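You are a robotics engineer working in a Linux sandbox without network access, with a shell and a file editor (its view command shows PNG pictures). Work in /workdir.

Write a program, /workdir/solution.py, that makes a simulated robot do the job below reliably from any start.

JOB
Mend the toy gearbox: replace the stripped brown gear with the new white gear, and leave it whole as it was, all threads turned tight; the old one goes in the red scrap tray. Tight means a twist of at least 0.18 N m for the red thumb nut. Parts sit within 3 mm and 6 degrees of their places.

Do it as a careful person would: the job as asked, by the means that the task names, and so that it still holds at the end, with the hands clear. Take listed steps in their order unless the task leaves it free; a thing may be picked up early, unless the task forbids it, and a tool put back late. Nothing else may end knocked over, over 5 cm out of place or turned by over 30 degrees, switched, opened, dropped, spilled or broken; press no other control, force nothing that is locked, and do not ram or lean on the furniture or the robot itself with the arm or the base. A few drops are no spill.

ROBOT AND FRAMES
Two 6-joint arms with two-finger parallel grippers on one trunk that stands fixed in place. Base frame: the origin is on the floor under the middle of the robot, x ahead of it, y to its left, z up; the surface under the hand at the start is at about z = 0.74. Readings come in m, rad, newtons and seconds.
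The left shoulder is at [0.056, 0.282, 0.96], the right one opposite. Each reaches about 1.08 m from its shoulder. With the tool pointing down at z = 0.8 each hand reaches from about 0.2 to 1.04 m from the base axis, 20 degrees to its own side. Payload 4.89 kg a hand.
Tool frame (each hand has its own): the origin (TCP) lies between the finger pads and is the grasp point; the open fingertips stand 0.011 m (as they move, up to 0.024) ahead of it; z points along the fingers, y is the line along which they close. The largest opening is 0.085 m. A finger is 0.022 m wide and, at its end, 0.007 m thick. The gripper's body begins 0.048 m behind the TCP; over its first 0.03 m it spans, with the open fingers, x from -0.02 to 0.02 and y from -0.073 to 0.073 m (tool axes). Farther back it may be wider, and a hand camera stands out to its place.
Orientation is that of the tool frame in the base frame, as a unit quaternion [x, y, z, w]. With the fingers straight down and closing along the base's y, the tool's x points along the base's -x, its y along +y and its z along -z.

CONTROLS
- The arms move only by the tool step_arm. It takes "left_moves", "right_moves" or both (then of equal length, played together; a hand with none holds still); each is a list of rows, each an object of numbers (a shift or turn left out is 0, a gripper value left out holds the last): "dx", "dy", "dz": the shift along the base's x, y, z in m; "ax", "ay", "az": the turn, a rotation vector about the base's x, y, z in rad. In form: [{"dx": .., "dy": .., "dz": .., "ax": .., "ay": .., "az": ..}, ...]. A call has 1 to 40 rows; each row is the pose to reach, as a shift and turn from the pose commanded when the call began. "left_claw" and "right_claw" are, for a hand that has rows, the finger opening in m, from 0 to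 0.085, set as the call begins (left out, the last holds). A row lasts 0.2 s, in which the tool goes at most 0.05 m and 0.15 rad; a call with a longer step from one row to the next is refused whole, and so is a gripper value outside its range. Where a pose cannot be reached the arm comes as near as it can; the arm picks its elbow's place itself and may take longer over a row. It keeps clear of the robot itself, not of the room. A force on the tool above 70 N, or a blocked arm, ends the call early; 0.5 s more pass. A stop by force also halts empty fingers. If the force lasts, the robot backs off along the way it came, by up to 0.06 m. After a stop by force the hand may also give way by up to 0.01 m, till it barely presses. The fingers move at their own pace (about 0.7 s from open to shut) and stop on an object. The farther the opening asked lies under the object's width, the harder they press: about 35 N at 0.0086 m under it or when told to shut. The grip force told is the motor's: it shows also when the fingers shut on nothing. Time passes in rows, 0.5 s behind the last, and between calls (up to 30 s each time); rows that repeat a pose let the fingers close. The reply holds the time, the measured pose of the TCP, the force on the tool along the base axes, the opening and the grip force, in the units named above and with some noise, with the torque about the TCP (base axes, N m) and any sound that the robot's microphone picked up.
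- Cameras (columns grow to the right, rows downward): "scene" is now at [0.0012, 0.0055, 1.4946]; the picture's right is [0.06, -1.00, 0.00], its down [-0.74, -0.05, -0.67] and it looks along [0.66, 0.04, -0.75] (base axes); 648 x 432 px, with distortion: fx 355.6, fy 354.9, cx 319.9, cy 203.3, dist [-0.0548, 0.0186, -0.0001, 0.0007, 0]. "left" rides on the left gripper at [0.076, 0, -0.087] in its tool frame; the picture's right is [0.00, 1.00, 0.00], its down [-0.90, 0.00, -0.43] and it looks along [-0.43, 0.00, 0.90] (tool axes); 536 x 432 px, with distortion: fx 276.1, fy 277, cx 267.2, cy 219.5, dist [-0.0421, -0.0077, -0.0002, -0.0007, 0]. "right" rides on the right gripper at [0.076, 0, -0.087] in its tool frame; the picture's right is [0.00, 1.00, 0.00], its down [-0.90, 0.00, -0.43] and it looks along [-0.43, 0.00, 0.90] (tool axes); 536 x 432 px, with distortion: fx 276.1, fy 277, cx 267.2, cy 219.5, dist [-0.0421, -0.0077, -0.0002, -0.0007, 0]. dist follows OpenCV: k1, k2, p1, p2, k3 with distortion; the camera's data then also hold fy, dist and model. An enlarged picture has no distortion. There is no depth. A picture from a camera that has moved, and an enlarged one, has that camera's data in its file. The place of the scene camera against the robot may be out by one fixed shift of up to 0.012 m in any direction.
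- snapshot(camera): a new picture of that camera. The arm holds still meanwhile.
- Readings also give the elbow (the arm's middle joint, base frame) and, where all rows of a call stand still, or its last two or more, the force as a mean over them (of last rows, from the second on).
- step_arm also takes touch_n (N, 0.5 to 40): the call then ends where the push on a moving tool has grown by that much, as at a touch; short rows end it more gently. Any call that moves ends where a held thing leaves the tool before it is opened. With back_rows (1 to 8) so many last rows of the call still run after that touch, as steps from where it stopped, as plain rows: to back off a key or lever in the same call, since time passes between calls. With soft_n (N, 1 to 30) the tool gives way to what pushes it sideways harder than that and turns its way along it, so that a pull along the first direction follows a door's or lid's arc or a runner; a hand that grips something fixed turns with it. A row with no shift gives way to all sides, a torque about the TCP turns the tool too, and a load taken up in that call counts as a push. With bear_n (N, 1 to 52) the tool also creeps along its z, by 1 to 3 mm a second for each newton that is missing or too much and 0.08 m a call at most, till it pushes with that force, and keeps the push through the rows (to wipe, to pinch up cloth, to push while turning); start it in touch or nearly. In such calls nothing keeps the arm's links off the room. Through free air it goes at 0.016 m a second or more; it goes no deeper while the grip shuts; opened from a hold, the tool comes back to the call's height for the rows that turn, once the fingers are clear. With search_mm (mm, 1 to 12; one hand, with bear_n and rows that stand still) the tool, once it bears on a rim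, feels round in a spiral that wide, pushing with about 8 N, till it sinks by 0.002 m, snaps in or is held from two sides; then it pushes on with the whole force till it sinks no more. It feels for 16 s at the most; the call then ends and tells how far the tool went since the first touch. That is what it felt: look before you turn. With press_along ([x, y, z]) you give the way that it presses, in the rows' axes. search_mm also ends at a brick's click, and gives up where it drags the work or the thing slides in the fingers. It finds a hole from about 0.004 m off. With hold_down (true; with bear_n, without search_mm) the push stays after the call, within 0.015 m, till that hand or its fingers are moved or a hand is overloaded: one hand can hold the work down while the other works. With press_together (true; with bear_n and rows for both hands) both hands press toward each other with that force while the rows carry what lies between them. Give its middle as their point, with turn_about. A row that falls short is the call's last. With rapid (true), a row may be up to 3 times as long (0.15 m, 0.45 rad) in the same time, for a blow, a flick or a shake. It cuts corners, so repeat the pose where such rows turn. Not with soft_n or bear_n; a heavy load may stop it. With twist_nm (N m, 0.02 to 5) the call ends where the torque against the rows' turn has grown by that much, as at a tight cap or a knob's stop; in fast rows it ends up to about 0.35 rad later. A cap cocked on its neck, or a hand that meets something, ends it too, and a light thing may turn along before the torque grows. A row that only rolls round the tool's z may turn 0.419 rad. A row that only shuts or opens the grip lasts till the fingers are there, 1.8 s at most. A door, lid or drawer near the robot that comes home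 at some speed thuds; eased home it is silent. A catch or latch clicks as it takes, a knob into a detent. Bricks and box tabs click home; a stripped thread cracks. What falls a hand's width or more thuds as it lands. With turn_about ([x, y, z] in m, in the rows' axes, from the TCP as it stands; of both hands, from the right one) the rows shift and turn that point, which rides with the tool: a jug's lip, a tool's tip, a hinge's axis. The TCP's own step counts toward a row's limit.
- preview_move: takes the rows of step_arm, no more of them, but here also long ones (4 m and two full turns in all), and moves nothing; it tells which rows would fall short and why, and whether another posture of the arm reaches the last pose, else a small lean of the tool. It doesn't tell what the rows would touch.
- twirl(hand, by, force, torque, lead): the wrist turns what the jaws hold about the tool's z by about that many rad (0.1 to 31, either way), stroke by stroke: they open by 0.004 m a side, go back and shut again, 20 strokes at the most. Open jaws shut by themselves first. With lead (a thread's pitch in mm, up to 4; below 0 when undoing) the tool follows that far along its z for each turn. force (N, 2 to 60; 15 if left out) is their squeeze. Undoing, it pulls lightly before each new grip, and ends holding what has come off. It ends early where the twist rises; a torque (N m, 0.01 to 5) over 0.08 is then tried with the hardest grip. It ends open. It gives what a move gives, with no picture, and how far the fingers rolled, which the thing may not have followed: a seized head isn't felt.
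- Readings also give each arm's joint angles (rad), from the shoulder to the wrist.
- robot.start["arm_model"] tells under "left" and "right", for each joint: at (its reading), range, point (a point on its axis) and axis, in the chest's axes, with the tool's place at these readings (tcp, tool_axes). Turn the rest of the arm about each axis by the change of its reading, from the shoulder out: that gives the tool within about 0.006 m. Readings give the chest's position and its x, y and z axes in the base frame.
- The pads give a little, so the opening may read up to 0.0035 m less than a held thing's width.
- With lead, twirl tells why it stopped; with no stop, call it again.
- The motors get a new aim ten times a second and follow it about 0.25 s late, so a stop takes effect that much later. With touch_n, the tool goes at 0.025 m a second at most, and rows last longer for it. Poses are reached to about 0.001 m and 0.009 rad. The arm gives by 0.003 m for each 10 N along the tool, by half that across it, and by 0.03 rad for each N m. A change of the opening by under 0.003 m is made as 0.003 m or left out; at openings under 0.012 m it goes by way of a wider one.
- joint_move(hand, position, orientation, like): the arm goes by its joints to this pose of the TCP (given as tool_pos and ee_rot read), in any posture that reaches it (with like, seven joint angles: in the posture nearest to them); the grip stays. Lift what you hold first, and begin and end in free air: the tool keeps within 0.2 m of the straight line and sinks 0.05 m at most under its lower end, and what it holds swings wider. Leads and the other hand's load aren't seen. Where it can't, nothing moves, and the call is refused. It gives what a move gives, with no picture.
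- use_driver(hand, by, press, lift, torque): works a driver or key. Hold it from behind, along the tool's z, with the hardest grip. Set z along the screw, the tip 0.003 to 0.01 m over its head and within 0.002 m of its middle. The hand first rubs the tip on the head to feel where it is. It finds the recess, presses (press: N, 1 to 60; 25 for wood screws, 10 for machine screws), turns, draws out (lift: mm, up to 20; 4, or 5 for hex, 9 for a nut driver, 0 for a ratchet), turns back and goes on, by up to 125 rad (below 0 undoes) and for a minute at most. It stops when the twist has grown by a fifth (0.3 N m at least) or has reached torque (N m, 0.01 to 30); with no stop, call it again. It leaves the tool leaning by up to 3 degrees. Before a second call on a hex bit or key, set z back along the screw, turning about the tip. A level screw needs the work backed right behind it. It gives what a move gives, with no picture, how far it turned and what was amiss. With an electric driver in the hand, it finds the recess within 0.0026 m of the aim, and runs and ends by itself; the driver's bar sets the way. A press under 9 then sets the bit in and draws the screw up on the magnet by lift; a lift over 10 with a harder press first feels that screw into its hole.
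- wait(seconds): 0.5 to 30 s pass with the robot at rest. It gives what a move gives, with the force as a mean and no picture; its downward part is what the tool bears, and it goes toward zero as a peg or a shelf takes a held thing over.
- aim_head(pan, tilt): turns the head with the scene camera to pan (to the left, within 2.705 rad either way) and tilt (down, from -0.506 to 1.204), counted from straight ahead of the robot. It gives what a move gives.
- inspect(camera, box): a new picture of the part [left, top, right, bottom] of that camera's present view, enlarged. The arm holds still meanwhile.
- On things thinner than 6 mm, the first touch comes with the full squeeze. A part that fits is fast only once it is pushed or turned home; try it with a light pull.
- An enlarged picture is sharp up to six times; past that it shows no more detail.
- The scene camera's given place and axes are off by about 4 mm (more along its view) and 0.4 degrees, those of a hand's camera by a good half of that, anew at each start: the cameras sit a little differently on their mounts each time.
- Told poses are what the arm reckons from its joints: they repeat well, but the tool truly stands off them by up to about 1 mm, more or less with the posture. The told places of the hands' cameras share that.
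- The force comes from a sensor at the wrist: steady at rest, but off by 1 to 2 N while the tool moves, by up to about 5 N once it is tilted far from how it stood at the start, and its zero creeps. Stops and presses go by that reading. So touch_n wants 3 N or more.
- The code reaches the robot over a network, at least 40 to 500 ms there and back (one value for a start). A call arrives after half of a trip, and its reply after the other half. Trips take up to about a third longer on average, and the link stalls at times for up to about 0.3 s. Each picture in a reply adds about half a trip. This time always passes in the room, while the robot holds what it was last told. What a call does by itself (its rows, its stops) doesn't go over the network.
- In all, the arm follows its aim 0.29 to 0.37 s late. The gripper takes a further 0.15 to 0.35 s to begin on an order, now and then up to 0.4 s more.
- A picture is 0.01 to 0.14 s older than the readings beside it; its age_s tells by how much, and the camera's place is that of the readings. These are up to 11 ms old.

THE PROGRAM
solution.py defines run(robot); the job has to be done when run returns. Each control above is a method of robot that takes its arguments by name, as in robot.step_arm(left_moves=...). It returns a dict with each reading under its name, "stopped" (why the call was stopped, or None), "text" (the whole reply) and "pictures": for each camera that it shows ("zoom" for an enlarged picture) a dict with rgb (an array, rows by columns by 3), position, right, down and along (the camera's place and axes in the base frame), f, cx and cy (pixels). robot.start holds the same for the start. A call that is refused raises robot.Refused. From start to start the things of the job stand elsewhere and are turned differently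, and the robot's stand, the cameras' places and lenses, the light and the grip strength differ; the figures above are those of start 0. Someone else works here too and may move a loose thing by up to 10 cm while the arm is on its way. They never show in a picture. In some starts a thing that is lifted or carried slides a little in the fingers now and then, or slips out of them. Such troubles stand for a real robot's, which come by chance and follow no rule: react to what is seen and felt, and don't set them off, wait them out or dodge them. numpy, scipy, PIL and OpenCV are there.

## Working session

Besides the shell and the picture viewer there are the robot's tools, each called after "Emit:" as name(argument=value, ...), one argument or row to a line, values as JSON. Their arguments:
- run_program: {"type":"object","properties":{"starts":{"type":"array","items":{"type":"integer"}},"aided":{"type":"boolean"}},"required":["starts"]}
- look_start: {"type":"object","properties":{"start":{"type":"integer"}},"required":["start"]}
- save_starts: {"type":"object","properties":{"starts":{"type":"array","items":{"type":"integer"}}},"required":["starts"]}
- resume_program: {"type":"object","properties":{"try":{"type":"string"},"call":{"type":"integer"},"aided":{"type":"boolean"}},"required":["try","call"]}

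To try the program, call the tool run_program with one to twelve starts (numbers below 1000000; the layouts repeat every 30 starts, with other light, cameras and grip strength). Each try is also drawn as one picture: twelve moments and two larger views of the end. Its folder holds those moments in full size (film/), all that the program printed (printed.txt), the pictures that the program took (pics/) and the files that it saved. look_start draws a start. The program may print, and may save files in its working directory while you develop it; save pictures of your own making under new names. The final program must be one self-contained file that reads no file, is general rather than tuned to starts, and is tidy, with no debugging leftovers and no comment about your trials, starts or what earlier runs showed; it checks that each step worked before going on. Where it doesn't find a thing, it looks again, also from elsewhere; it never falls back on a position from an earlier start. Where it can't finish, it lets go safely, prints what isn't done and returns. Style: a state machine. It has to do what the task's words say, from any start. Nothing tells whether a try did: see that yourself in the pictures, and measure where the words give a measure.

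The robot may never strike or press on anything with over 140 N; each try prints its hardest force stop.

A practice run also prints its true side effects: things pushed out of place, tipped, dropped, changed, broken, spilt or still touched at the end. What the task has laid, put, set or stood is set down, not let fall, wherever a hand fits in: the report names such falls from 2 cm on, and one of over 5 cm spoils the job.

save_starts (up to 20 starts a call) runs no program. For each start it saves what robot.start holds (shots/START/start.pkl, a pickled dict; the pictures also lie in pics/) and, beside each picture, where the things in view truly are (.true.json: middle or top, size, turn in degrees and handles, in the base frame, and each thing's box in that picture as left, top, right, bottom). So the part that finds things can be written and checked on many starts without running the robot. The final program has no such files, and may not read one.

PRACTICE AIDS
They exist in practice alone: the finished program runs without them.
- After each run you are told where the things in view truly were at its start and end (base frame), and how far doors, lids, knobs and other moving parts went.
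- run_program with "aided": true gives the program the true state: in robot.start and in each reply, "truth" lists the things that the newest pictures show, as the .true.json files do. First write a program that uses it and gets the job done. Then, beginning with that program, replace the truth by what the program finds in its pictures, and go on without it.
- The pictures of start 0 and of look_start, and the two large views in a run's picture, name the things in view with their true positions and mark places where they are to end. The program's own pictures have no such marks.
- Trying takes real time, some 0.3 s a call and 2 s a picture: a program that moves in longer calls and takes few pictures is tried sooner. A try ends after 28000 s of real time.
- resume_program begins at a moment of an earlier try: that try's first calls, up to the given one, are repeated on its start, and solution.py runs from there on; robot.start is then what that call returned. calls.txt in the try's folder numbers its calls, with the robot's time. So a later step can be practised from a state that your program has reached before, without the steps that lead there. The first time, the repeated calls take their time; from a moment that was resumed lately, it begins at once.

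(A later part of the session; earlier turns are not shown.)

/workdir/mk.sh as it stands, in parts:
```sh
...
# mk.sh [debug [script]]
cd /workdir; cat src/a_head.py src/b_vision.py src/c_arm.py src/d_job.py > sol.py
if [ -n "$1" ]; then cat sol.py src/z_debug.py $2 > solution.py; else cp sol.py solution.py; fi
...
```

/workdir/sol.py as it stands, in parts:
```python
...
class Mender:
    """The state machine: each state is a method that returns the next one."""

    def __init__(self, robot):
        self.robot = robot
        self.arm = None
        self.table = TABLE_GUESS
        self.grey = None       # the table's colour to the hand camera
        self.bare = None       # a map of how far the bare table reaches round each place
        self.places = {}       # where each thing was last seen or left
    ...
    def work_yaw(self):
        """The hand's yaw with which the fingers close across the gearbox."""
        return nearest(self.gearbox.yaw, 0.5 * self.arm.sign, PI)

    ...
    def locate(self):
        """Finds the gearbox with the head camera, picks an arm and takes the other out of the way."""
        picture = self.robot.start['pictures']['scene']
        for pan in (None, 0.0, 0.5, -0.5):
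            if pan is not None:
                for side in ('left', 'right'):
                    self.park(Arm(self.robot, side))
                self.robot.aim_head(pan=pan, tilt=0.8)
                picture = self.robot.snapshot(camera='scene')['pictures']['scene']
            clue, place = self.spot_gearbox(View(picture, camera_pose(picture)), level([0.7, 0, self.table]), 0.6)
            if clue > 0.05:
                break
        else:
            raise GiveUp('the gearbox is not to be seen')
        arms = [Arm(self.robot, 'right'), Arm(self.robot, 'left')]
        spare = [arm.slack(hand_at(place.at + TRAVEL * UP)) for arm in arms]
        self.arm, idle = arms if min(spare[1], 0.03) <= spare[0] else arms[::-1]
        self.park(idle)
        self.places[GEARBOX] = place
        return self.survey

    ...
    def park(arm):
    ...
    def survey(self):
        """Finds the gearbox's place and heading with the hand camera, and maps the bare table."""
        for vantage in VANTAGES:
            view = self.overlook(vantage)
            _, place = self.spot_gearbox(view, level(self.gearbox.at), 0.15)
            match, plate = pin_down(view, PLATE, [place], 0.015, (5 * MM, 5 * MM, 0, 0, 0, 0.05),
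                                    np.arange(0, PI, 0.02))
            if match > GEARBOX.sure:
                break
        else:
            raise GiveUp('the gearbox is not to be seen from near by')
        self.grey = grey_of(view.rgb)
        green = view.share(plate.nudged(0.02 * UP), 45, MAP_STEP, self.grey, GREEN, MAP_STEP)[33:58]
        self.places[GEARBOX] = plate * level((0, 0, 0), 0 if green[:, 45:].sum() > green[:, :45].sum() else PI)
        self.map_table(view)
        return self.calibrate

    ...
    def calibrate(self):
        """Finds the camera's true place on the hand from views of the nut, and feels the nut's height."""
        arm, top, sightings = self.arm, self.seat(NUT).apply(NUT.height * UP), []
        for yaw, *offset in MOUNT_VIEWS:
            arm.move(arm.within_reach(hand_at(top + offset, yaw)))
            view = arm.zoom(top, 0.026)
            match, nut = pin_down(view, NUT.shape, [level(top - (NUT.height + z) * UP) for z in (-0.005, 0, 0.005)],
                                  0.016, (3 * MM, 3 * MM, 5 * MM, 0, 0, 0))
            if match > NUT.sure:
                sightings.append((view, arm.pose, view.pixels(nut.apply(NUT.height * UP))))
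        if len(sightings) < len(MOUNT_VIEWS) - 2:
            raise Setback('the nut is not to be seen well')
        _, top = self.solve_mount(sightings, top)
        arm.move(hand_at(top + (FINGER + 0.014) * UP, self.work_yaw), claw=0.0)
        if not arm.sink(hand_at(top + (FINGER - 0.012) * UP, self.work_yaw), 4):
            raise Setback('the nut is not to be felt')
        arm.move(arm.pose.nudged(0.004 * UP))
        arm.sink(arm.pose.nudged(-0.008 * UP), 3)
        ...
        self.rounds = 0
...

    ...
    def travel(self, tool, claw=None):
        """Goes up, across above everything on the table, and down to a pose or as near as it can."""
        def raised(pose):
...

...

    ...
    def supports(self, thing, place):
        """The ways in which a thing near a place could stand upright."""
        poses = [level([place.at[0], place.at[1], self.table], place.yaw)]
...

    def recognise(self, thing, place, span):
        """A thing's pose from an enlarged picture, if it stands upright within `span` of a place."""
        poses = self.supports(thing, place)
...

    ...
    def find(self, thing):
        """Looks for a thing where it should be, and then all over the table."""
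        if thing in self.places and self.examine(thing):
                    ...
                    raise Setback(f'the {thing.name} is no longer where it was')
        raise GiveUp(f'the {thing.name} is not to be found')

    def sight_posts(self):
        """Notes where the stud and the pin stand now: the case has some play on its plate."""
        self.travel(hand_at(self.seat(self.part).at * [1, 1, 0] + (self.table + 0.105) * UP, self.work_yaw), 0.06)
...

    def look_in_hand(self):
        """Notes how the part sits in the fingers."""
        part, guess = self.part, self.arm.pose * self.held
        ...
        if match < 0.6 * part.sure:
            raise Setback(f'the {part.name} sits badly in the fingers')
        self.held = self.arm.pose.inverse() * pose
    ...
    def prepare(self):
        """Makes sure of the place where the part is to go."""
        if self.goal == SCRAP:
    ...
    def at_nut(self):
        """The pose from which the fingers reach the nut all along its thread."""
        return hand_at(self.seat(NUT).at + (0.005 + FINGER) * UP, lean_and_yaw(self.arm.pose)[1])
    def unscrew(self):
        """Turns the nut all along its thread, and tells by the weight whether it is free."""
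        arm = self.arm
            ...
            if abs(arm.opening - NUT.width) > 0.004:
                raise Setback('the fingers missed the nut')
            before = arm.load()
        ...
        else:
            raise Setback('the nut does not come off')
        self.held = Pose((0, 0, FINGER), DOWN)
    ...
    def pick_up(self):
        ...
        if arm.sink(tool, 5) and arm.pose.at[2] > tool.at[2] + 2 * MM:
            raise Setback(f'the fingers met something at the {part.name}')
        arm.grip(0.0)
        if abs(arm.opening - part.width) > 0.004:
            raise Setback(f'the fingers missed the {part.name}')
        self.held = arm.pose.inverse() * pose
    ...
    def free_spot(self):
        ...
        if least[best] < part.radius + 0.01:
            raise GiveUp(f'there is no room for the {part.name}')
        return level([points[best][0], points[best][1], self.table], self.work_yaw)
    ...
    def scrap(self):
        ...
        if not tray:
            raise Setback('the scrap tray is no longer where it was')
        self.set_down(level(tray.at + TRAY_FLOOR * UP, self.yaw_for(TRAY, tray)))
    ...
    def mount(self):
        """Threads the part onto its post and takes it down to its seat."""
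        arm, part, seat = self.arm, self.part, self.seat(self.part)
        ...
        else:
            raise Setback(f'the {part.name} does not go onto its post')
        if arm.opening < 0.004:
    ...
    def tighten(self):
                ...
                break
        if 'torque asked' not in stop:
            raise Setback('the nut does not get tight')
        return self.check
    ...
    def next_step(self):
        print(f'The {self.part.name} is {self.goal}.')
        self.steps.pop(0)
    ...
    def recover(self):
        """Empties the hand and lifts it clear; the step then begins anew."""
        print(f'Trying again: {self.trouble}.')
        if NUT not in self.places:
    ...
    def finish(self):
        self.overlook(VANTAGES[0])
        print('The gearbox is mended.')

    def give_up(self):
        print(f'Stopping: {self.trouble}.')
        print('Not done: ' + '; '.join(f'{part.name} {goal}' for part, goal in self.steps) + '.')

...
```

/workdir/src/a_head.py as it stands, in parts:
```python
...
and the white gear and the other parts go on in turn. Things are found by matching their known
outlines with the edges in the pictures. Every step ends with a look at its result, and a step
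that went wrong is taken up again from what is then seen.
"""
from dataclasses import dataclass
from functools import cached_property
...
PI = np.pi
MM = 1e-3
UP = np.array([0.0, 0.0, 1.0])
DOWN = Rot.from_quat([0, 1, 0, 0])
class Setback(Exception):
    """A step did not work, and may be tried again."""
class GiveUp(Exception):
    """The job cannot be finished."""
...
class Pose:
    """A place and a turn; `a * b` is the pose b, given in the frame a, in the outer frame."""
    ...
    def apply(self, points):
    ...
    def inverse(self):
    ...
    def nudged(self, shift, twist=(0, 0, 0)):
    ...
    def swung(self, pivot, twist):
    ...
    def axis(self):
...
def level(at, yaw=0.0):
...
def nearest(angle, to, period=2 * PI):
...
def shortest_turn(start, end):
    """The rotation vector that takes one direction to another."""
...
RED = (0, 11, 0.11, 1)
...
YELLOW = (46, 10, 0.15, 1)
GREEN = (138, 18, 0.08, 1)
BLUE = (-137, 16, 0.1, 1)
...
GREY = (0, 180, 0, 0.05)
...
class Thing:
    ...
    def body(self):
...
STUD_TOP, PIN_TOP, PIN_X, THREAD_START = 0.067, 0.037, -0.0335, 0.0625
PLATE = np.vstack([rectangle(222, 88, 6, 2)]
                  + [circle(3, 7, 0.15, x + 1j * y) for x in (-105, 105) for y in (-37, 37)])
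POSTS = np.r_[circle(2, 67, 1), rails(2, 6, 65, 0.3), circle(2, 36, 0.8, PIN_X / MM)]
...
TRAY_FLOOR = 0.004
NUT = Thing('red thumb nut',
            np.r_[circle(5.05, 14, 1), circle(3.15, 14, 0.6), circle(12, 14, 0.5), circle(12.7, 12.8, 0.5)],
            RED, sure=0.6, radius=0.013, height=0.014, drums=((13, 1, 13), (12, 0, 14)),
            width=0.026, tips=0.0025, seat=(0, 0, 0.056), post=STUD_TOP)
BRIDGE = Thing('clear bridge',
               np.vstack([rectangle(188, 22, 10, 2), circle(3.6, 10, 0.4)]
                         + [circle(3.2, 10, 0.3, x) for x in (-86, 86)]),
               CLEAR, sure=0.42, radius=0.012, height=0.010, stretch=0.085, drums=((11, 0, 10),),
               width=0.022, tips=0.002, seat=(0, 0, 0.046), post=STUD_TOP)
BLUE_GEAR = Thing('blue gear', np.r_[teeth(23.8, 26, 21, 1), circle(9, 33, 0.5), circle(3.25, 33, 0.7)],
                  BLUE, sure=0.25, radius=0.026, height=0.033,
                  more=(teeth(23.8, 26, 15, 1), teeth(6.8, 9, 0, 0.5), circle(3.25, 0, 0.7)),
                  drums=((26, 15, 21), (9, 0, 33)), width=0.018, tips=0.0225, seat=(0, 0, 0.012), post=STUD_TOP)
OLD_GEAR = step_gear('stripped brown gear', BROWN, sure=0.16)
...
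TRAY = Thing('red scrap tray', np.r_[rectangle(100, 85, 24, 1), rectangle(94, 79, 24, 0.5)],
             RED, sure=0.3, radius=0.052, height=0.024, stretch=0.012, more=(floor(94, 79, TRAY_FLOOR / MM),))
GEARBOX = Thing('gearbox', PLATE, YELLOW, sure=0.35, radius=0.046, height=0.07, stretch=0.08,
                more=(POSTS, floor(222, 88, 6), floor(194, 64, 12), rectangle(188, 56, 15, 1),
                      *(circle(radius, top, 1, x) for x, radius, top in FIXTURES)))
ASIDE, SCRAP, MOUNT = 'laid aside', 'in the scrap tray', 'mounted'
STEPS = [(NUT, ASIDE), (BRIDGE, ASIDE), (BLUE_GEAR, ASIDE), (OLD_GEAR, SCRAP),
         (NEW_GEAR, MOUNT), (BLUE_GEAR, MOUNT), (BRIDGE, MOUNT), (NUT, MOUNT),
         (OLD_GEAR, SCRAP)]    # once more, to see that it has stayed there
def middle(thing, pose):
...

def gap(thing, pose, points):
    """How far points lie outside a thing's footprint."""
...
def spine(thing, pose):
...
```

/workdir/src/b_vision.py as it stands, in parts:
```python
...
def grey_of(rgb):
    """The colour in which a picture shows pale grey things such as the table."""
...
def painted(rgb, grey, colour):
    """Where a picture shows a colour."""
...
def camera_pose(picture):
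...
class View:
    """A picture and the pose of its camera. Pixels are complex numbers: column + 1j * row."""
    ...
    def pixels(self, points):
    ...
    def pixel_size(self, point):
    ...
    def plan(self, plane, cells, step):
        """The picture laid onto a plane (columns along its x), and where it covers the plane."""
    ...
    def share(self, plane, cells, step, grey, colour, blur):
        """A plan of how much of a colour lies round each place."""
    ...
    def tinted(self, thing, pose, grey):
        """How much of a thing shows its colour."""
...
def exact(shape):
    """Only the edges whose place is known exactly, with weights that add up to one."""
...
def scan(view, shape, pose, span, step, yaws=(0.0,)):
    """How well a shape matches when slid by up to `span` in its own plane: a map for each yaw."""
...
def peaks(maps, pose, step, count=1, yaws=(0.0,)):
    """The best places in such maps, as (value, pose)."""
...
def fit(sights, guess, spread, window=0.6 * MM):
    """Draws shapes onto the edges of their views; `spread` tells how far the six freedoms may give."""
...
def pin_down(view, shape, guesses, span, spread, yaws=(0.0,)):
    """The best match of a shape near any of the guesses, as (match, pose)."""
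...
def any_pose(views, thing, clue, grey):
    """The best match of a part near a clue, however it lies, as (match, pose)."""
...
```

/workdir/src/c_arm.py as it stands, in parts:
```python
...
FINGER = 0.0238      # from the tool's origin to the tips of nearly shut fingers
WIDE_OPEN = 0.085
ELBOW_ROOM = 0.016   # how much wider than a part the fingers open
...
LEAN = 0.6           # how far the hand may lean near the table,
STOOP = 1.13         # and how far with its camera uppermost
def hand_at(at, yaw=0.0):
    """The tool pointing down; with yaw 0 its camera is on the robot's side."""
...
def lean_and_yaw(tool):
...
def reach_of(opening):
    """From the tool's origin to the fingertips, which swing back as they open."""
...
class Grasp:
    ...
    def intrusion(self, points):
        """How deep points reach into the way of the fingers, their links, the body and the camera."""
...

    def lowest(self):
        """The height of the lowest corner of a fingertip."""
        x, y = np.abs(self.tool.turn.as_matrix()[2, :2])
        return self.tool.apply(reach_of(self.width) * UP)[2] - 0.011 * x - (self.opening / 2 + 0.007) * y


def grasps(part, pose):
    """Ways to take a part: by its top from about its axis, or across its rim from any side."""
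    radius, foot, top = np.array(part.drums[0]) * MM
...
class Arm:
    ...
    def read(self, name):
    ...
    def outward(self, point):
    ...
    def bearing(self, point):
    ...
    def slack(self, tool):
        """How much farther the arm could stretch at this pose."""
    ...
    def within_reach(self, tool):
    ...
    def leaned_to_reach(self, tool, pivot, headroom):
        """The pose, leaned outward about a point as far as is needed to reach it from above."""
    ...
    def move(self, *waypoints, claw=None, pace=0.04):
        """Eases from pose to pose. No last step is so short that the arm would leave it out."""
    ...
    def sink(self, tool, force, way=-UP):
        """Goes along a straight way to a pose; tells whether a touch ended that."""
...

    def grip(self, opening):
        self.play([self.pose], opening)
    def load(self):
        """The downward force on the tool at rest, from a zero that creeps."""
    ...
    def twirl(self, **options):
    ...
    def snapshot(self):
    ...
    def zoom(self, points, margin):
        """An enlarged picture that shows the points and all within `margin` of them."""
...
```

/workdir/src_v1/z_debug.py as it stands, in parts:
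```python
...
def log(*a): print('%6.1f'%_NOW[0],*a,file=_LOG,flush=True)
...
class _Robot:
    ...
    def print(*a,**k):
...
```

View /workdir/sheet.png

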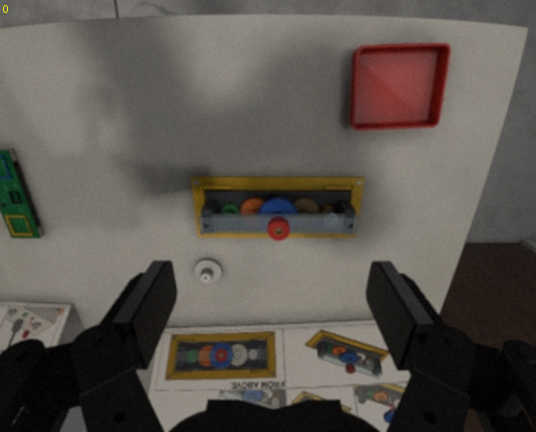

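```bash
cd /workdir && python3 - <<'E'
import re
p='src/c_arm.py';s=open(p).read()
old=s[s.index("    def lowest(self):"):s.index("def grasps(part, pose):")]
new='''    def lowest(self):
        """The height of the lowest corner of the fingertips, the body and the camera."""
        corners = np.array([[0.011, self.opening / 2 + 0.007, reach_of(self.width)], [0.03, 0.075, -0.035]])
        corners = np.vstack([corners, corners * [-1, 1, 1], [0.11, 0.04, -0.055]])
        return self.tool.apply(np.r_[corners, corners * [1, -1, 1]])[:, 2].min()


'''
s=s.replace(old,new);open(p,'w').write(s)

p='src/a_head.py';s=open(p).read()
s=s.replace('''def gap(thing, pose, points):''','''def cloud(thing, pose):
    return pose.apply(thing.body[:, :3])


def gap(thing, pose, points):''')
s=s.replace("from dataclasses import dataclass","from contextlib import suppress\nfrom dataclasses import dataclass, replace")
open(p,'w').write(s)
E
cat > src/d_job.py <<'E'
# ---------------------------------------------------------------------------------- the job

TABLE_GUESS = 0.74
TRAVEL = 0.122       # heights of the tool over the table: clear of the gearbox with a part in hand,
OVERVIEW = 0.26      # and for a wide view
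EMPTY = 0.004        # fingers that shut farther hold nothing
TIGHT = 0.26         # N m, with a margin over the 0.18 that counts as tight
THREAD_TURNS = 7     # one more than it takes
CASE_WEIGHT = 2.3    # N
ROUNDS = 12          # tries for each step
MAP_CELLS, MAP_STEP = 160, 2 * MM

# Where the camera looks at the nut from to find its own place on the hand: yaw, x, y, height.
MOUNT_VIEWS = [(0, -0.02, 0, 0.12), (0, 0, 0, 0.025), (PI / 2, 0, 0, 0.025), (PI / 2, -0.03, 0.05, 0.05),
               (PI / 2, 0, 0, 0.09), (-PI / 2, 0, 0, 0.09), (-PI / 2, -0.03, -0.05, 0.05), (-PI / 2, 0, 0, 0.025)]
# Where it looks over the table from, counted from the gearbox; and at a fallen part, counted from that.
VANTAGES = [(-0.08, 0), (0, 0.1), (0, -0.12), (-0.14, 0.16), (-0.14, -0.18), (-0.2, 0)]
ANGLES = [(-0.1, 0), (0.07, 0.11), (0.07, -0.11)]


class Mender:
    """The state machine: each state is a method that returns the next one."""

    def __init__(self, robot):
        self.robot = robot
        self.arms = [Arm(robot, 'right'), Arm(robot, 'left')]
        self.arm = None
        self.table = TABLE_GUESS
        self.grey = None       # the table's colour to the hand camera
        self.spots = None      # a grid of places on the table,
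        self.bare = None       # and how far the bare table reaches round each
        self.places = {}       # where each thing was last seen or left
        self.held = None       # the pose of the part in hand, in the tool's frame
        self.misses = []       # the tool's poses in which it failed to get hold of the part
        self.steps = list(STEPS)
        self.rounds = 0
        self.trouble = ''

    def run(self):
        state = self.locate
        while state:
            try:
                state = state()
            except (Setback, self.robot.Refused) as trouble:
                self.trouble = str(trouble)
                self.rounds += 1
                state = self.recover if self.rounds < ROUNDS else self.give_up
            except GiveUp as trouble:
                self.trouble = str(trouble)
                state = self.give_up

    @property
    def part(self):
        return self.steps[0][0]

    @property
    def goal(self):
        return self.steps[0][1]

    @property
    def gearbox(self):
        return self.places[GEARBOX]

    @property
    def work_yaw(self):
        """The hand's yaw with which the fingers close across the gearbox."""
        return nearest(self.gearbox.yaw, 0.5 * self.arm.sign, PI)

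    def seat(self, part):
        return level(self.gearbox.apply(part.seat), self.work_yaw)

    def over(self, point, height):
        """The point at a height over the table."""
        return np.r_[point[:2], self.table + height]

    # ------------------------------------------------------------------ getting one's bearings

    def locate(self):
        """Finds the gearbox with the head camera, picks an arm and takes the other out of the way."""
        picture = self.robot.start['pictures']['scene']
        for pan in (None, 0.0, 0.5, -0.5):
            if pan is not None:
                for arm in self.arms:
                    arm.park()
                self.robot.aim_head(pan=pan, tilt=0.8)
                picture = self.robot.snapshot(camera='scene')['pictures']['scene']
            clue, place = spot_gearbox(View(picture, camera_pose(picture)), level([0.7, 0, self.table]), 0.6)
            if clue > 0.05:
                break
        else:
            raise GiveUp('the gearbox is not to be seen')
        right, left = (arm.slack(hand_at(self.over(place.at, TRAVEL))) for arm in self.arms)
        working, idle = self.arms if min(left, 0.03) <= right else self.arms[::-1]
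        idle.park()
        self.arm, self.places[GEARBOX] = working, place
        return self.survey

    def survey(self):
        """Finds the gearbox's place and heading with the hand camera, and maps the bare table."""
        for vantage in VANTAGES:
            view = self.overlook(vantage)
            _, place = spot_gearbox(view, level(self.gearbox.at), 0.15)
            match, plate = pin_down(view, PLATE, [place], 0.015, (5 * MM, 5 * MM, 0, 0, 0, 0.05),
                                    np.arange(0, PI, 0.02))
            if match > GEARBOX.sure:
                break
        else:
            raise GiveUp('the gearbox is not to be seen from near by')
        self.grey = grey_of(view.rgb)
        green = view.share(plate.nudged(0.02 * UP), 45, MAP_STEP, self.grey, GREEN, MAP_STEP)[33:58]
        self.places[GEARBOX] = plate * level((0, 0, 0), 0 if green[:, 45:].sum() > green[:, :45].sum() else PI)
        self.map_table(view)
        return self.calibrate

    def map_table(self, view):
        line = np.arange(-MAP_CELLS, MAP_CELLS + 1) * MAP_STEP
        self.spots = self.gearbox.at[:2] + np.dstack(np.meshgrid(line, line))
        image, covered = view.plan(level(self.gearbox.at), MAP_CELLS, MAP_STEP)
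        slope = ndimage.gaussian_gradient_magnitude(np.log(image.mean(2) + 12), 1.0)
        plain = covered & painted(image, self.grey, GREY) & (slope < 0.035)
        patches, _ = ndimage.label(ndimage.binary_erosion(plain, iterations=2))
        close = gap(GEARBOX, self.gearbox, self.spots) < 0.05
        table = patches == np.bincount(patches[close & (patches > 0)], minlength=2).argmax()
        self.bare = (ndimage.distance_transform_edt(table) + 2) * MAP_STEP

    def calibrate(self):
        """Finds the camera's true place on the hand from views of the nut, and feels the nut's height."""
        arm, top, sightings = self.arm, self.seat(NUT).apply(NUT.height * UP), []
        for yaw, *offset in MOUNT_VIEWS:
            arm.move(arm.within_reach(hand_at(top + offset, yaw)))
            view = arm.zoom(top, 0.026)
            match, nut = pin_down(view, NUT.shape, [level(top - (NUT.height + z) * UP) for z in (-0.005, 0, 0.005)],
                                  0.016, (3 * MM, 3 * MM, 5 * MM, 0, 0, 0))
            if match > NUT.sure:
                sightings.append((view, arm.pose, view.pixels(nut.apply(NUT.height * UP))))
        if len(sightings) < len(MOUNT_VIEWS) - 2:
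            raise Setback('the nut is not to be seen well')
        _, top = solve_mount(sightings, arm.mount, top)
        arm.move(hand_at(top + (FINGER + 0.014) * UP, self.work_yaw), claw=0.0)
        if not arm.sink(hand_at(top + (FINGER - 0.012) * UP, self.work_yaw), 4):
            raise Setback('the nut is not to be felt')
        arm.move(arm.pose.nudged(0.004 * UP))
        arm.sink(arm.pose.nudged(-0.008 * UP), 3)
        arm.mount, top = solve_mount(sightings, arm.mount, np.r_[top[:2], arm.pose.at[2] - FINGER])
        arm.move(arm.pose.nudged(0.012 * UP))
        self.table = top[2] - NUT.seat[2] - NUT.height
        self.places[GEARBOX] = level(self.over(top, 0), self.gearbox.yaw)
        for part in (NUT, BRIDGE, BLUE_GEAR, OLD_GEAR):
            self.places[part] = self.seat(part)
        self.rounds = 0
        return self.prepare

    # ------------------------------------------------------------------ going about and looking

    def travel(self, tool, claw=None):
        """Goes up, across above everything on the table, and down to a pose or as near as it can."""
        arm, here = self.arm, self.arm.pose
        height = self.table + TRAVEL + (0.04 if self.held and not self.held_well() else 0)
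        way = [pose.nudged(max(height - pose.at[2], 0) * UP) for pose in (here, tool)] + [tool]
        if np.linalg.norm((here.at - tool.at)[:2]) < 6 * MM and (here.turn * tool.turn.inv()).magnitude() < 0.1:
            way = [tool]
        arm.move(*map(arm.within_reach, way), claw=claw, pace=0.02 if self.held else 0.04)

    def overlook(self, vantage):
        self.travel(hand_at(self.over(self.gearbox.at[:2] + vantage, OVERVIEW)), claw=WIDE_OPEN)
        return self.arm.snapshot()

    def on_gearbox(self, pose):
        return gap(GEARBOX, self.gearbox, pose.at) < 0

    def yaw_for(self, thing, pose):
        """The handiest yaw at a thing; behind the gearbox the camera stays on the robot's side."""
        if thing is BRIDGE:
            return nearest(pose.yaw, self.work_yaw / 2, PI)
        if self.on_gearbox(pose):
            return self.work_yaw
        if self.arm.slack(hand_at(self.over(pose.at, 0.09))) < 0.005:
            return self.arm.bearing(pose.at)
        return 0.0 if pose.at[0] > self.gearbox.at[0] + 0.04 else self.work_yaw

    def supports(self, thing, place):
        """The ways in which a thing near a place could stand upright."""
        poses = [level(self.over(place.at, 0), place.yaw)]
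        if thing is not TRAY:
            if TRAY in self.places and gap(TRAY, self.places[TRAY], place.at) < 0.01:
                poses.append(poses[0].nudged(TRAY_FLOOR * UP))
            if np.linalg.norm((place.at - self.seat(thing).at)[:2]) < 0.03:
                poses.append(self.seat(thing))
        return poses

    def standing(self, thing, pose):
        """What a thing stands upright on, if it does."""
        support = min(self.supports(thing, pose), key=lambda other: abs(other.at[2] - pose.at[2]))
        return support if pose.tilt < 0.07 and abs(support.at[2] - pose.at[2]) < 3 * MM else None

    def recognise(self, thing, place, span=0.015):
        """A thing's pose from an enlarged picture, if it stands upright within `span` of a place."""
        poses, long = self.supports(thing, place), bool(thing.stretch)
        view = self.arm.zoom(np.vstack([spine(thing, pose) for pose in poses]), thing.radius + span)
        match, pose = pin_down(view, thing.shape, poses, span, (2 * MM, 2 * MM, 1.5 * MM, 0.02, 0.02, 0.02 * long),
                               np.arange(-0.2, 0.21, 0.02) if long else (0.0,))
        support = self.standing(thing, pose)
        see_through = thing is BRIDGE and self.on_gearbox(pose)
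        if match < thing.sure or not support or not see_through and view.tinted(thing, pose, self.grey) < 0.3:
            return None
        sight = view.camera.at - pose.at
        upright = level(pose.at + sight * (support.at[2] - pose.at[2]) / sight[2], pose.yaw)
        return fit([(view, thing.shape)], upright, (MM, MM, 0, 0, 0, 0.01 * long))[1]

    def study(self, thing, place):
        """A part's pose from enlarged pictures from three sides, however it lies near a place."""
        clue, views = level(self.over(place.at, 0.03 if self.on_gearbox(place) else 0.015), place.yaw), []
        for offset in ANGLES:
            x, y = clue.at[:2] + offset
            self.travel(hand_at(self.over([min(x, self.gearbox.at[0] + 0.1), y], 0.2)), claw=WIDE_OPEN)
            views.append(self.arm.zoom(spine(thing, clue), thing.radius + 0.025))
        match, pose = any_pose(views, thing, clue, self.grey)
        return pose if match > 0.7 * thing.sure else None

    def examine(self, thing):
        """Looks down on the place where a thing should stand, and notes it if it is there."""
        place = self.places[thing]
        tool = hand_at(self.over(place.at, TRAVEL), self.yaw_for(thing, place))
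        if self.arm.slack(tool.nudged(-0.03 * self.arm.outward(place.at))) < 0:
            tool = self.arm.leaned_to_reach(tool, place.at, 0)
        self.travel(tool, None if self.held else WIDE_OPEN if thing is TRAY else thing.width + ELBOW_ROOM)
        pose = self.recognise(thing, place)
        if pose:
            self.places[thing] = pose
        return pose

    def clues(self, view, thing):
        """The likeliest places of a thing in a wide picture; those near its last place count for more."""
        step, span, centre = (2 if thing.stretch else 1.2) * MM, 0.36, level(self.gearbox.at)
        cells, yaws = int(span / step), np.arange(0, PI, 0.05) if thing.stretch else (0.0,)
        edges = scan(view, exact(thing.shape), centre, span, step, yaws)
        colour = view.share(centre.nudged(0.6 * thing.height * UP), cells, step, self.grey, thing.colour,
                            thing.radius / 2)
        x, y, _ = self.places.get(thing, centre).at - centre.at
        line = np.arange(-cells, cells + 1) * step
        near = 1 + np.exp(-(np.hypot(line[None] - x, line[:, None] - y) / 0.2) ** 2)
        maps = (np.maximum(edges, 0) + 0.15) * (colour + 0.2) * near
        return [pose for _, pose in peaks(maps, centre, step, 3, yaws)]

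    def find(self, thing):
        """Looks for a thing where it should be, and then all over the table."""
        last = self.places.get(thing)
        if last and self.standing(thing, last) and self.examine(thing):
            return self.places[thing]
        looks = [self.recognise] if thing is TRAY else [self.study] if last else [self.recognise, self.study]
        for look, vantage in product(looks, VANTAGES):
            for clue in self.clues(self.overlook(vantage), thing):
                pose = look(thing, clue)
                if pose:
                    self.places[thing] = pose
                    if self.standing(thing, pose):
                        self.examine(thing)
                    return self.places[thing]
        raise GiveUp(f'the {thing.name} is not to be found')

    def sight_posts(self):
        """Notes where the stud and the pin stand now: the case has some play on its plate."""
        self.travel(hand_at(self.over(self.seat(self.part).at, 0.105), self.work_yaw), 0.06)
        view = self.arm.zoom(self.gearbox.apply([[0, 0, STUD_TOP], [PIN_X, 0, PIN_TOP]]), 0.008)
        match, pose = pin_down(view, POSTS, [self.gearbox], 2.5 * MM, (MM, MM, 0, 0, 0, 0.004))
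        if match > 0.3:
            self.places[GEARBOX] = pose

    def look_in_hand(self):
        """Notes how the part sits in the fingers."""
        part, guess = self.part, self.arm.pose * self.held
        view = self.arm.zoom(spine(part, guess), part.radius + 0.008)
        guesses = [guess * Pose(z * MM * UP) for z in (0, 1.5, 3, -1.5, -3, -4.5, -6)]
        turn = 0.02 * bool(part.stretch)
        match, pose = pin_down(view, part.shape, guesses, 0.008, (2 * MM, 2 * MM, 2 * MM, 0.03, 0.03, turn))
        if np.linalg.norm(shortest_turn(guess.axis, pose.axis)) < 0.03:
            straight = pose.swung(pose.apply(part.height * UP), shortest_turn(pose.axis, guess.axis))
            match, pose = fit([(view, part.shape)], straight, (MM, MM, MM, 0, 0, turn), 0.3 * MM)
        if match < 0.6 * part.sure:
            raise Setback(f'the {part.name} sits badly in the fingers')
        self.held = self.arm.pose.inverse() * pose

    # ------------------------------------------------------------------ taking and leaving a part

    def surroundings(self):
        """Points all over the known things, but for the part at hand."""
        return np.vstack([cloud(thing, pose) for thing, pose in self.places.items() if thing is not self.part])

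    def plan_grasp(self, pose):
        """The best way to take the part: clear of all else, within reach, and such that it can be set upright."""
        arm, around, liked = self.arm, self.surroundings(), self.yaw_for(self.part, pose)

        def awkwardness(grasp):
            tool = grasp.tool
            lean, yaw = lean_and_yaw(tool)
            x, _, z = tool.turn.inv().apply(pose.axis)
            camera_drop = -tool.turn.apply([1, 0, 0])[2]
            return (grasp.drawback + 0.5 * np.linalg.norm(lean) + 0.3 * abs(nearest(yaw, liked) - liked)
                    + (STOOP - LEAN) * (x < 0 and -z < np.cos(LEAN)) + 10 * max(camera_drop - 0.4, 0)
                    + 10 * (abs(nearest(yaw, arm.bearing(tool.at)) - arm.bearing(tool.at)) > 2.6)
                    + 200 * max(3 * MM - arm.slack(tool.nudged(0.02 * UP)), 0)
                    + 400 * max(self.table + MM - grasp.lowest(), 0)
                    + sum(np.linalg.norm(tool.at - miss.at) < 0.012 and (tool.turn * miss.turn.inv()).magnitude() < 0.4
                          for miss in self.misses))

        best, least = None, np.inf
        for cost, grasp in sorted(((awkwardness(grasp), grasp) for grasp in grasps(self.part, pose)),
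                                  key=lambda option: option[0]):
            if cost >= least:
                break
            cost += 400 * grasp.intrusion(around)
            if cost < least:
                best, least = grasp, cost
        if least > 12:
            raise Setback(f'there is no way to take the {self.part.name}')
        return best

    def comes_free(self):
        """Lifts the fingers by a little, and tells by the weight whether the case stays behind."""
        start, before = self.arm.pose, self.arm.load()
        self.arm.move(start.nudged(0.0035 * UP))
        if self.arm.load() - before < CASE_WEIGHT / 2:
            return True
        self.arm.move(start)
        return False

    def confirm_hold(self):
        if self.arm.opening < EMPTY:
            raise Setback(f'the {self.part.name} slipped out of the fingers')

    def held_well(self):
        """Whether the part is held by its top, straight and in the middle."""
        return (self.held.tilt > PI - 0.08 and abs(self.arm.opening - self.part.width) < 0.004
                and np.hypot(*self.held.at[:2]) < 0.012)

    def lowering(self, spot):
        """The hand as it sets the part down on a spot, as upright as the hand may lean."""
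        part, tool = self.part, hand_at(spot.at, spot.yaw)
        righting = shortest_turn((tool * self.held).axis, UP)
        x, y, _ = self.held.axis
        limit = STOOP if x > 3 * abs(y) or -self.held.axis[2] < -0.9 else LEAN
        if limit == STOOP:
            righting = tool.turn.apply([0, -np.arctan2(x, -self.held.axis[2]) % (2 * PI) - 2 * PI, 0])
        tool = tool.nudged(0, righting * limit / max(np.linalg.norm(righting), limit))
        tool = tool.nudged(spot.at + part.height / 2 * UP - middle(part, tool * self.held))
        tool = self.arm.leaned_to_reach(tool, spot.at, 0.035)
        grasp = Grasp(tool, self.arm.opening, self.arm.opening + ELBOW_ROOM, 0)
        lowest = min(cloud(part, tool * self.held)[:, 2].min(), grasp.lowest())
        return replace(grasp, tool=tool.nudged((spot.at[2] - lowest) * UP))

    def free_spot(self):
        """The handiest place with bare table all round the part and room for the hand."""
        part, around = self.part, self.surroundings()
        room = np.min([self.bare] + [gap(thing, pose, self.spots) for thing, pose in self.places.items()
                                     if thing is not part], axis=0)
        heading = np.array([np.sin(self.work_yaw), np.cos(self.work_yaw)])
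        least = np.min([ndimage.shift(room, s * heading / MAP_STEP, order=0)
                        for s in np.linspace(-part.stretch, part.stretch, 13 if part.stretch else 1)], axis=0)
        offset = self.spots - self.gearbox.at[:2]
        wanted = part.radius + (0.028 if self.held_well() else 0.045)
        cost = (np.linalg.norm(offset + [0.05, 0], axis=-1) + 10 * np.maximum(wanted - least, 0)
                + 3 * np.maximum(offset[..., 0], 0)
                + 3 * np.maximum(np.linalg.norm(self.spots - self.arm.base[:2], axis=-1) - 0.86, 0))
        roomy = least > part.radius + 0.01
        for point in self.spots[roomy][np.argsort(cost[roomy])[::25]]:
            spot = level(self.over(point, 0), self.work_yaw)
            if not self.lowering(spot).intrusion(around):
                return spot
        raise GiveUp(f'there is no room for the {part.name}')

    def set_down(self, spot):
        """Lowers the part till it stands, and lets go."""
        arm, tool = self.arm, self.lowering(spot).tool
        self.travel(tool.nudged(0.035 * UP))
        touched = arm.sink(tool.nudged(-0.01 * UP), 3.5)
        self.confirm_hold()
        if not touched or arm.pose.at[2] > tool.at[2] + 0.012:
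            self.bare[np.linalg.norm(self.spots - spot.at[:2], axis=-1) < 0.03] = 0
            raise Setback(f'the {self.part.name} found no footing')
        self.let_go()

    def let_go(self):
        """Opens the fingers and draws them back."""
        arm = self.arm
        if self.held:
            self.places[self.part], self.held = arm.pose * self.held, None
        if arm.opening > EMPTY:
            arm.grip(min(arm.opening + ELBOW_ROOM, WIDE_OPEN))
        arm.move(arm.within_reach(arm.pose * Pose(-0.03 * UP)), pace=0.01)

    def empty_hand(self):
        if self.held and self.arm.opening > EMPTY:
            self.set_down(self.free_spot())
        else:
            self.let_go()

    # ------------------------------------------------------------------ one step of the job

    def prepare(self):
        """Makes sure of the place where the part is to go."""
        if self.goal == SCRAP:
            self.find(TRAY)
        elif self.goal == MOUNT:
            self.sight_posts()
        return self.seek

    def seek(self):
        pose = self.find(self.part)
        if self.arrived(pose):
            return self.tighten if self.steps[0] == (NUT, MOUNT) else self.next_step
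        on_stud = pose.tilt < 0.2 and np.linalg.norm((pose.at - self.gearbox.at)[:2]) < 4 * MM
        return self.unscrew if self.part is NUT and on_stud else self.pick_up

    def seated(self, part, pose):
        seat = self.seat(part)
        askew = abs(nearest(pose.yaw, seat.yaw, PI) - seat.yaw) if part.stretch else 0.0
        return np.linalg.norm(pose.at - seat.at) < 3 * MM and max(pose.tilt, askew) < 0.06

    def arrived(self, pose):
        part = self.part
        if self.goal == MOUNT:
            return self.seated(part, pose)
        if self.goal == SCRAP:
            inside = self.places[TRAY].inverse().apply(middle(part, pose))
            return bool(np.all(np.abs(inside) < [0.036, 0.03, 0.026]))
        return bool(self.standing(part, pose)) and all(gap(thing, place, spine(part, pose)).min() > part.radius
                                                       for thing, place in self.places.items() if thing is not part)

    def at_nut(self):
        """The pose from which the fingers reach the nut all along its thread."""
        return hand_at(self.seat(NUT).at + (0.005 + FINGER) * UP, lean_and_yaw(self.arm.pose)[1])

    def unscrew(self):
        """Turns the nut all along its thread, and tells by the weight whether it is free."""
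        arm, opening = self.arm, NUT.width + 0.013
        if self.seated(NUT, self.places[NUT]):
            self.places[GEARBOX] = level(self.over(self.places[NUT].at, 0), self.gearbox.yaw)
        self.travel(hand_at(self.over(self.gearbox.at, TRAVEL), self.work_yaw), claw=opening)
        for turns in (THREAD_TURNS, 2, 2, 2):
            for _ in range(turns):
                arm.move(self.at_nut(), claw=opening)
                arm.twirl(by=-2 * PI, force=20)
            arm.move(self.at_nut(), claw=opening)
            arm.grip(0.0)
            if abs(arm.opening - NUT.width) > 0.004:
                raise Setback('the fingers missed the nut')
            if self.comes_free():
                break
        else:
            raise Setback('the nut does not come off')
        self.held = Pose((0, 0, FINGER), DOWN)
        arm.move(arm.pose.nudged(0.012 * UP), pace=0.004)
        return self.carry

    def pick_up(self):
        arm, part, pose = self.arm, self.part, self.places[self.part]
        grasp = self.plan_grasp(pose)
        tool, way = grasp.tool, grasp.tool.axis
        top = self.table + STUD_TOP if self.on_gearbox(pose) else max(cloud(part, pose)[:, 2].max(), self.table + TRAY.height)
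        self.travel(tool.nudged((top + 0.008 - grasp.lowest()) / way[2] * way), claw=grasp.opening)
        self.misses.append(tool)
        if arm.sink(tool, 5, way) and (tool.at - arm.pose.at) @ way > 2 * MM:
            raise Setback(f'the fingers met something at the {part.name}')
        arm.grip(0.0)
        if abs(arm.opening - grasp.width) > 0.005:
            raise Setback(f'the fingers missed the {part.name}')
        held = arm.pose.inverse() * pose
        if self.on_gearbox(pose) and not self.seated(part, pose) and not self.comes_free():
            raise Setback(f'the {part.name} is stuck')
        self.held = held
        self.misses.pop()
        rise = self.table + STUD_TOP + 0.004 - cloud(part, pose)[:, 2].min() if self.on_gearbox(pose) else 0.012
        arm.move(arm.within_reach(arm.pose.nudged(max(rise, 0.012) * UP)), pace=0.005)
        return self.carry

    def carry(self):
        """A part that is not held well is first stood on the table, to be taken anew."""
        self.confirm_hold()
        if self.held_well():
            self.look_in_hand()
        if self.goal == ASIDE or not self.held_well():
            return self.put_aside
        return self.scrap if self.goal == SCRAP else self.mount

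    def put_aside(self):
        self.set_down(self.free_spot())
        return self.check

    def scrap(self):
        tray = self.examine(TRAY)
        if not tray:
            raise Setback('the scrap tray is no longer where it was')
        self.set_down(level(tray.at + TRAY_FLOOR * UP, self.yaw_for(TRAY, tray)))
        return self.check

    def mount(self):
        """Threads the part onto its post and takes it down to its seat."""
        arm, part, seat = self.arm, self.part, self.seat(self.part)
        top = self.table + part.post
        home = self.table + THREAD_START if part is NUT else seat.at[2]

        def holding_at(z):
            yaw = nearest(seat.yaw, seat.yaw + self.held.yaw, PI) if part.stretch else seat.yaw + PI - self.held.yaw
            return level([seat.at[0], seat.at[1], z], yaw) * self.held.inverse()

        def foot():
            return (arm.pose * self.held).at[2]

        for _ in range(3):
            self.travel(holding_at(top + 0.011))
            self.confirm_hold()
            self.look_in_hand()
            arm.move(holding_at(top + 0.004), pace=0.005)
            arm.sink(holding_at(home - 0.004), 5)
            for force in (6, 7, 8, 10):
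                if foot() > home + 1.2 * MM and arm.opening > EMPTY:
                    arm.sink(arm.pose.nudged((home - 0.004 - foot()) * UP), force)
            self.confirm_hold()
            if foot() < home + 1.5 * MM:
                break
            arm.move(arm.pose.nudged((top + 0.005 - foot()) * UP), pace=0.005)
        else:
            raise Setback(f'the {part.name} does not go onto its post')
        if part is not NUT:
            self.let_go()
            return self.check
        arm.sink(arm.pose.nudged(-0.006 * UP), 8)
        self.held = None
        return self.tighten

    def tighten(self):
        arm = self.arm
        self.places[NUT] = self.seat(NUT)
        if arm.opening > NUT.width + 0.004:
            arm.move(self.at_nut())
        for _ in range(10):
            stop = arm.twirl(by=2 * PI, force=15, lead=1.0, torque=TIGHT)
            arm.move(self.at_nut(), claw=NUT.width + 0.013)
            if stop:
                break
        if 'torque asked' not in stop:
            raise Setback('the nut does not get tight')
        return self.check

    def check(self):
        if not self.arrived(self.find(self.part)):
            raise Setback(f'the {self.part.name} is not {self.goal} yet')
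        return self.next_step

    def next_step(self):
        print(f'The {self.part.name} is {self.goal}.')
        self.steps.pop(0)
        self.rounds, self.misses = 0, []
        return self.prepare if self.steps else self.finish

    def recover(self):
        """Empties the hand and lifts it clear; the step then begins anew."""
        print(f'Trying again: {self.trouble}.')
        if not self.arm:
            return self.locate
        self.empty_hand()
        return self.prepare if NUT in self.places else self.survey

    def finish(self):
        with suppress(Setback, self.robot.Refused):
            self.overlook(VANTAGES[0])
        print('The gearbox is mended.')

    def give_up(self):
        print(f'Stopping: {self.trouble}.')
        if self.arm:
            for action in (self.empty_hand, self.let_go, lambda: self.overlook(VANTAGES[0])):
                with suppress(Setback, GiveUp, self.robot.Refused):
                    action()
        print('Not done: ' + '; '.join(f'{part.name} {goal}' for part, goal in dict.fromkeys(self.steps)) + '.')


def run(robot):
    Mender(robot).run()
E
cat >> src/b_vision.py <<'E'

def spot_gearbox(view, centre, span):
    """Where a red nut stands over a blue gear over a yellow plate."""
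    step, grey, clues = 4 * MM, grey_of(view.rgb), 1.0
    for colour, z, blur in ((YELLOW, 0.006, 0.04), (BLUE, 0.033, 0.015), (RED, 0.065, 0.008)):
        clues = clues * view.share(centre.nudged(z * UP), int(span / step), step, grey, colour, blur)
    return peaks(clues[None], centre, step)[0]


def solve_mount(sightings, mount, point):
    """The camera's mount with which all views agree on a point of known height, and that point."""
    def unpack(x):
        return mount.nudged(x[:3], x[3:6]), point + np.r_[x[6:], 0]

    def misses(x):
        camera, target = unpack(x)
        errors = []
        for view, tool, pixel in sightings:
            view.camera = tool * camera
            errors.append((view.pixels(target) - pixel) * view.pixel_size(target) / (0.12 * MM))
        return np.r_[np.real(errors), np.imag(errors), x[:3] / (6 * MM), x[3:6] / 0.005]

    solution = least_squares(misses, np.zeros(8), x_scale=MM, loss='soft_l1', f_scale=2)
    if np.median(np.abs(solution.fun)) > 4:
        raise Setback('the views of the nut do not agree')
    return unpack(solution.x)


E
python3 - <<'E'
p='/workdir/src/c_arm.py';s=open(p).read()
s=s.replace('''    def grip(self, opening):''','''    def park(self):
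        self.move(self.pose, claw=WIDE_OPEN)
        self.move(hand_at([0.35, 0.62 * self.sign, 1.08]))

    def grip(self, opening):''')
open(p,'w').write(s)
E
tail -c 200 src/a_head.py | cat -A | tail -4; tail -c 100 src/c_arm.py | cat -A | tail -3
```

```text
def spine(thing, pose):$
    return pose.apply(np.outer(np.linspace(-1, 1, 13), [thing.stretch, 0, 0]) + thing.height / 2 * UP)$
$
$
      return View(self.robot.inspect(camera=self.side, box=box)['pictures']['zoom'], wide.camera)$
$
$
```

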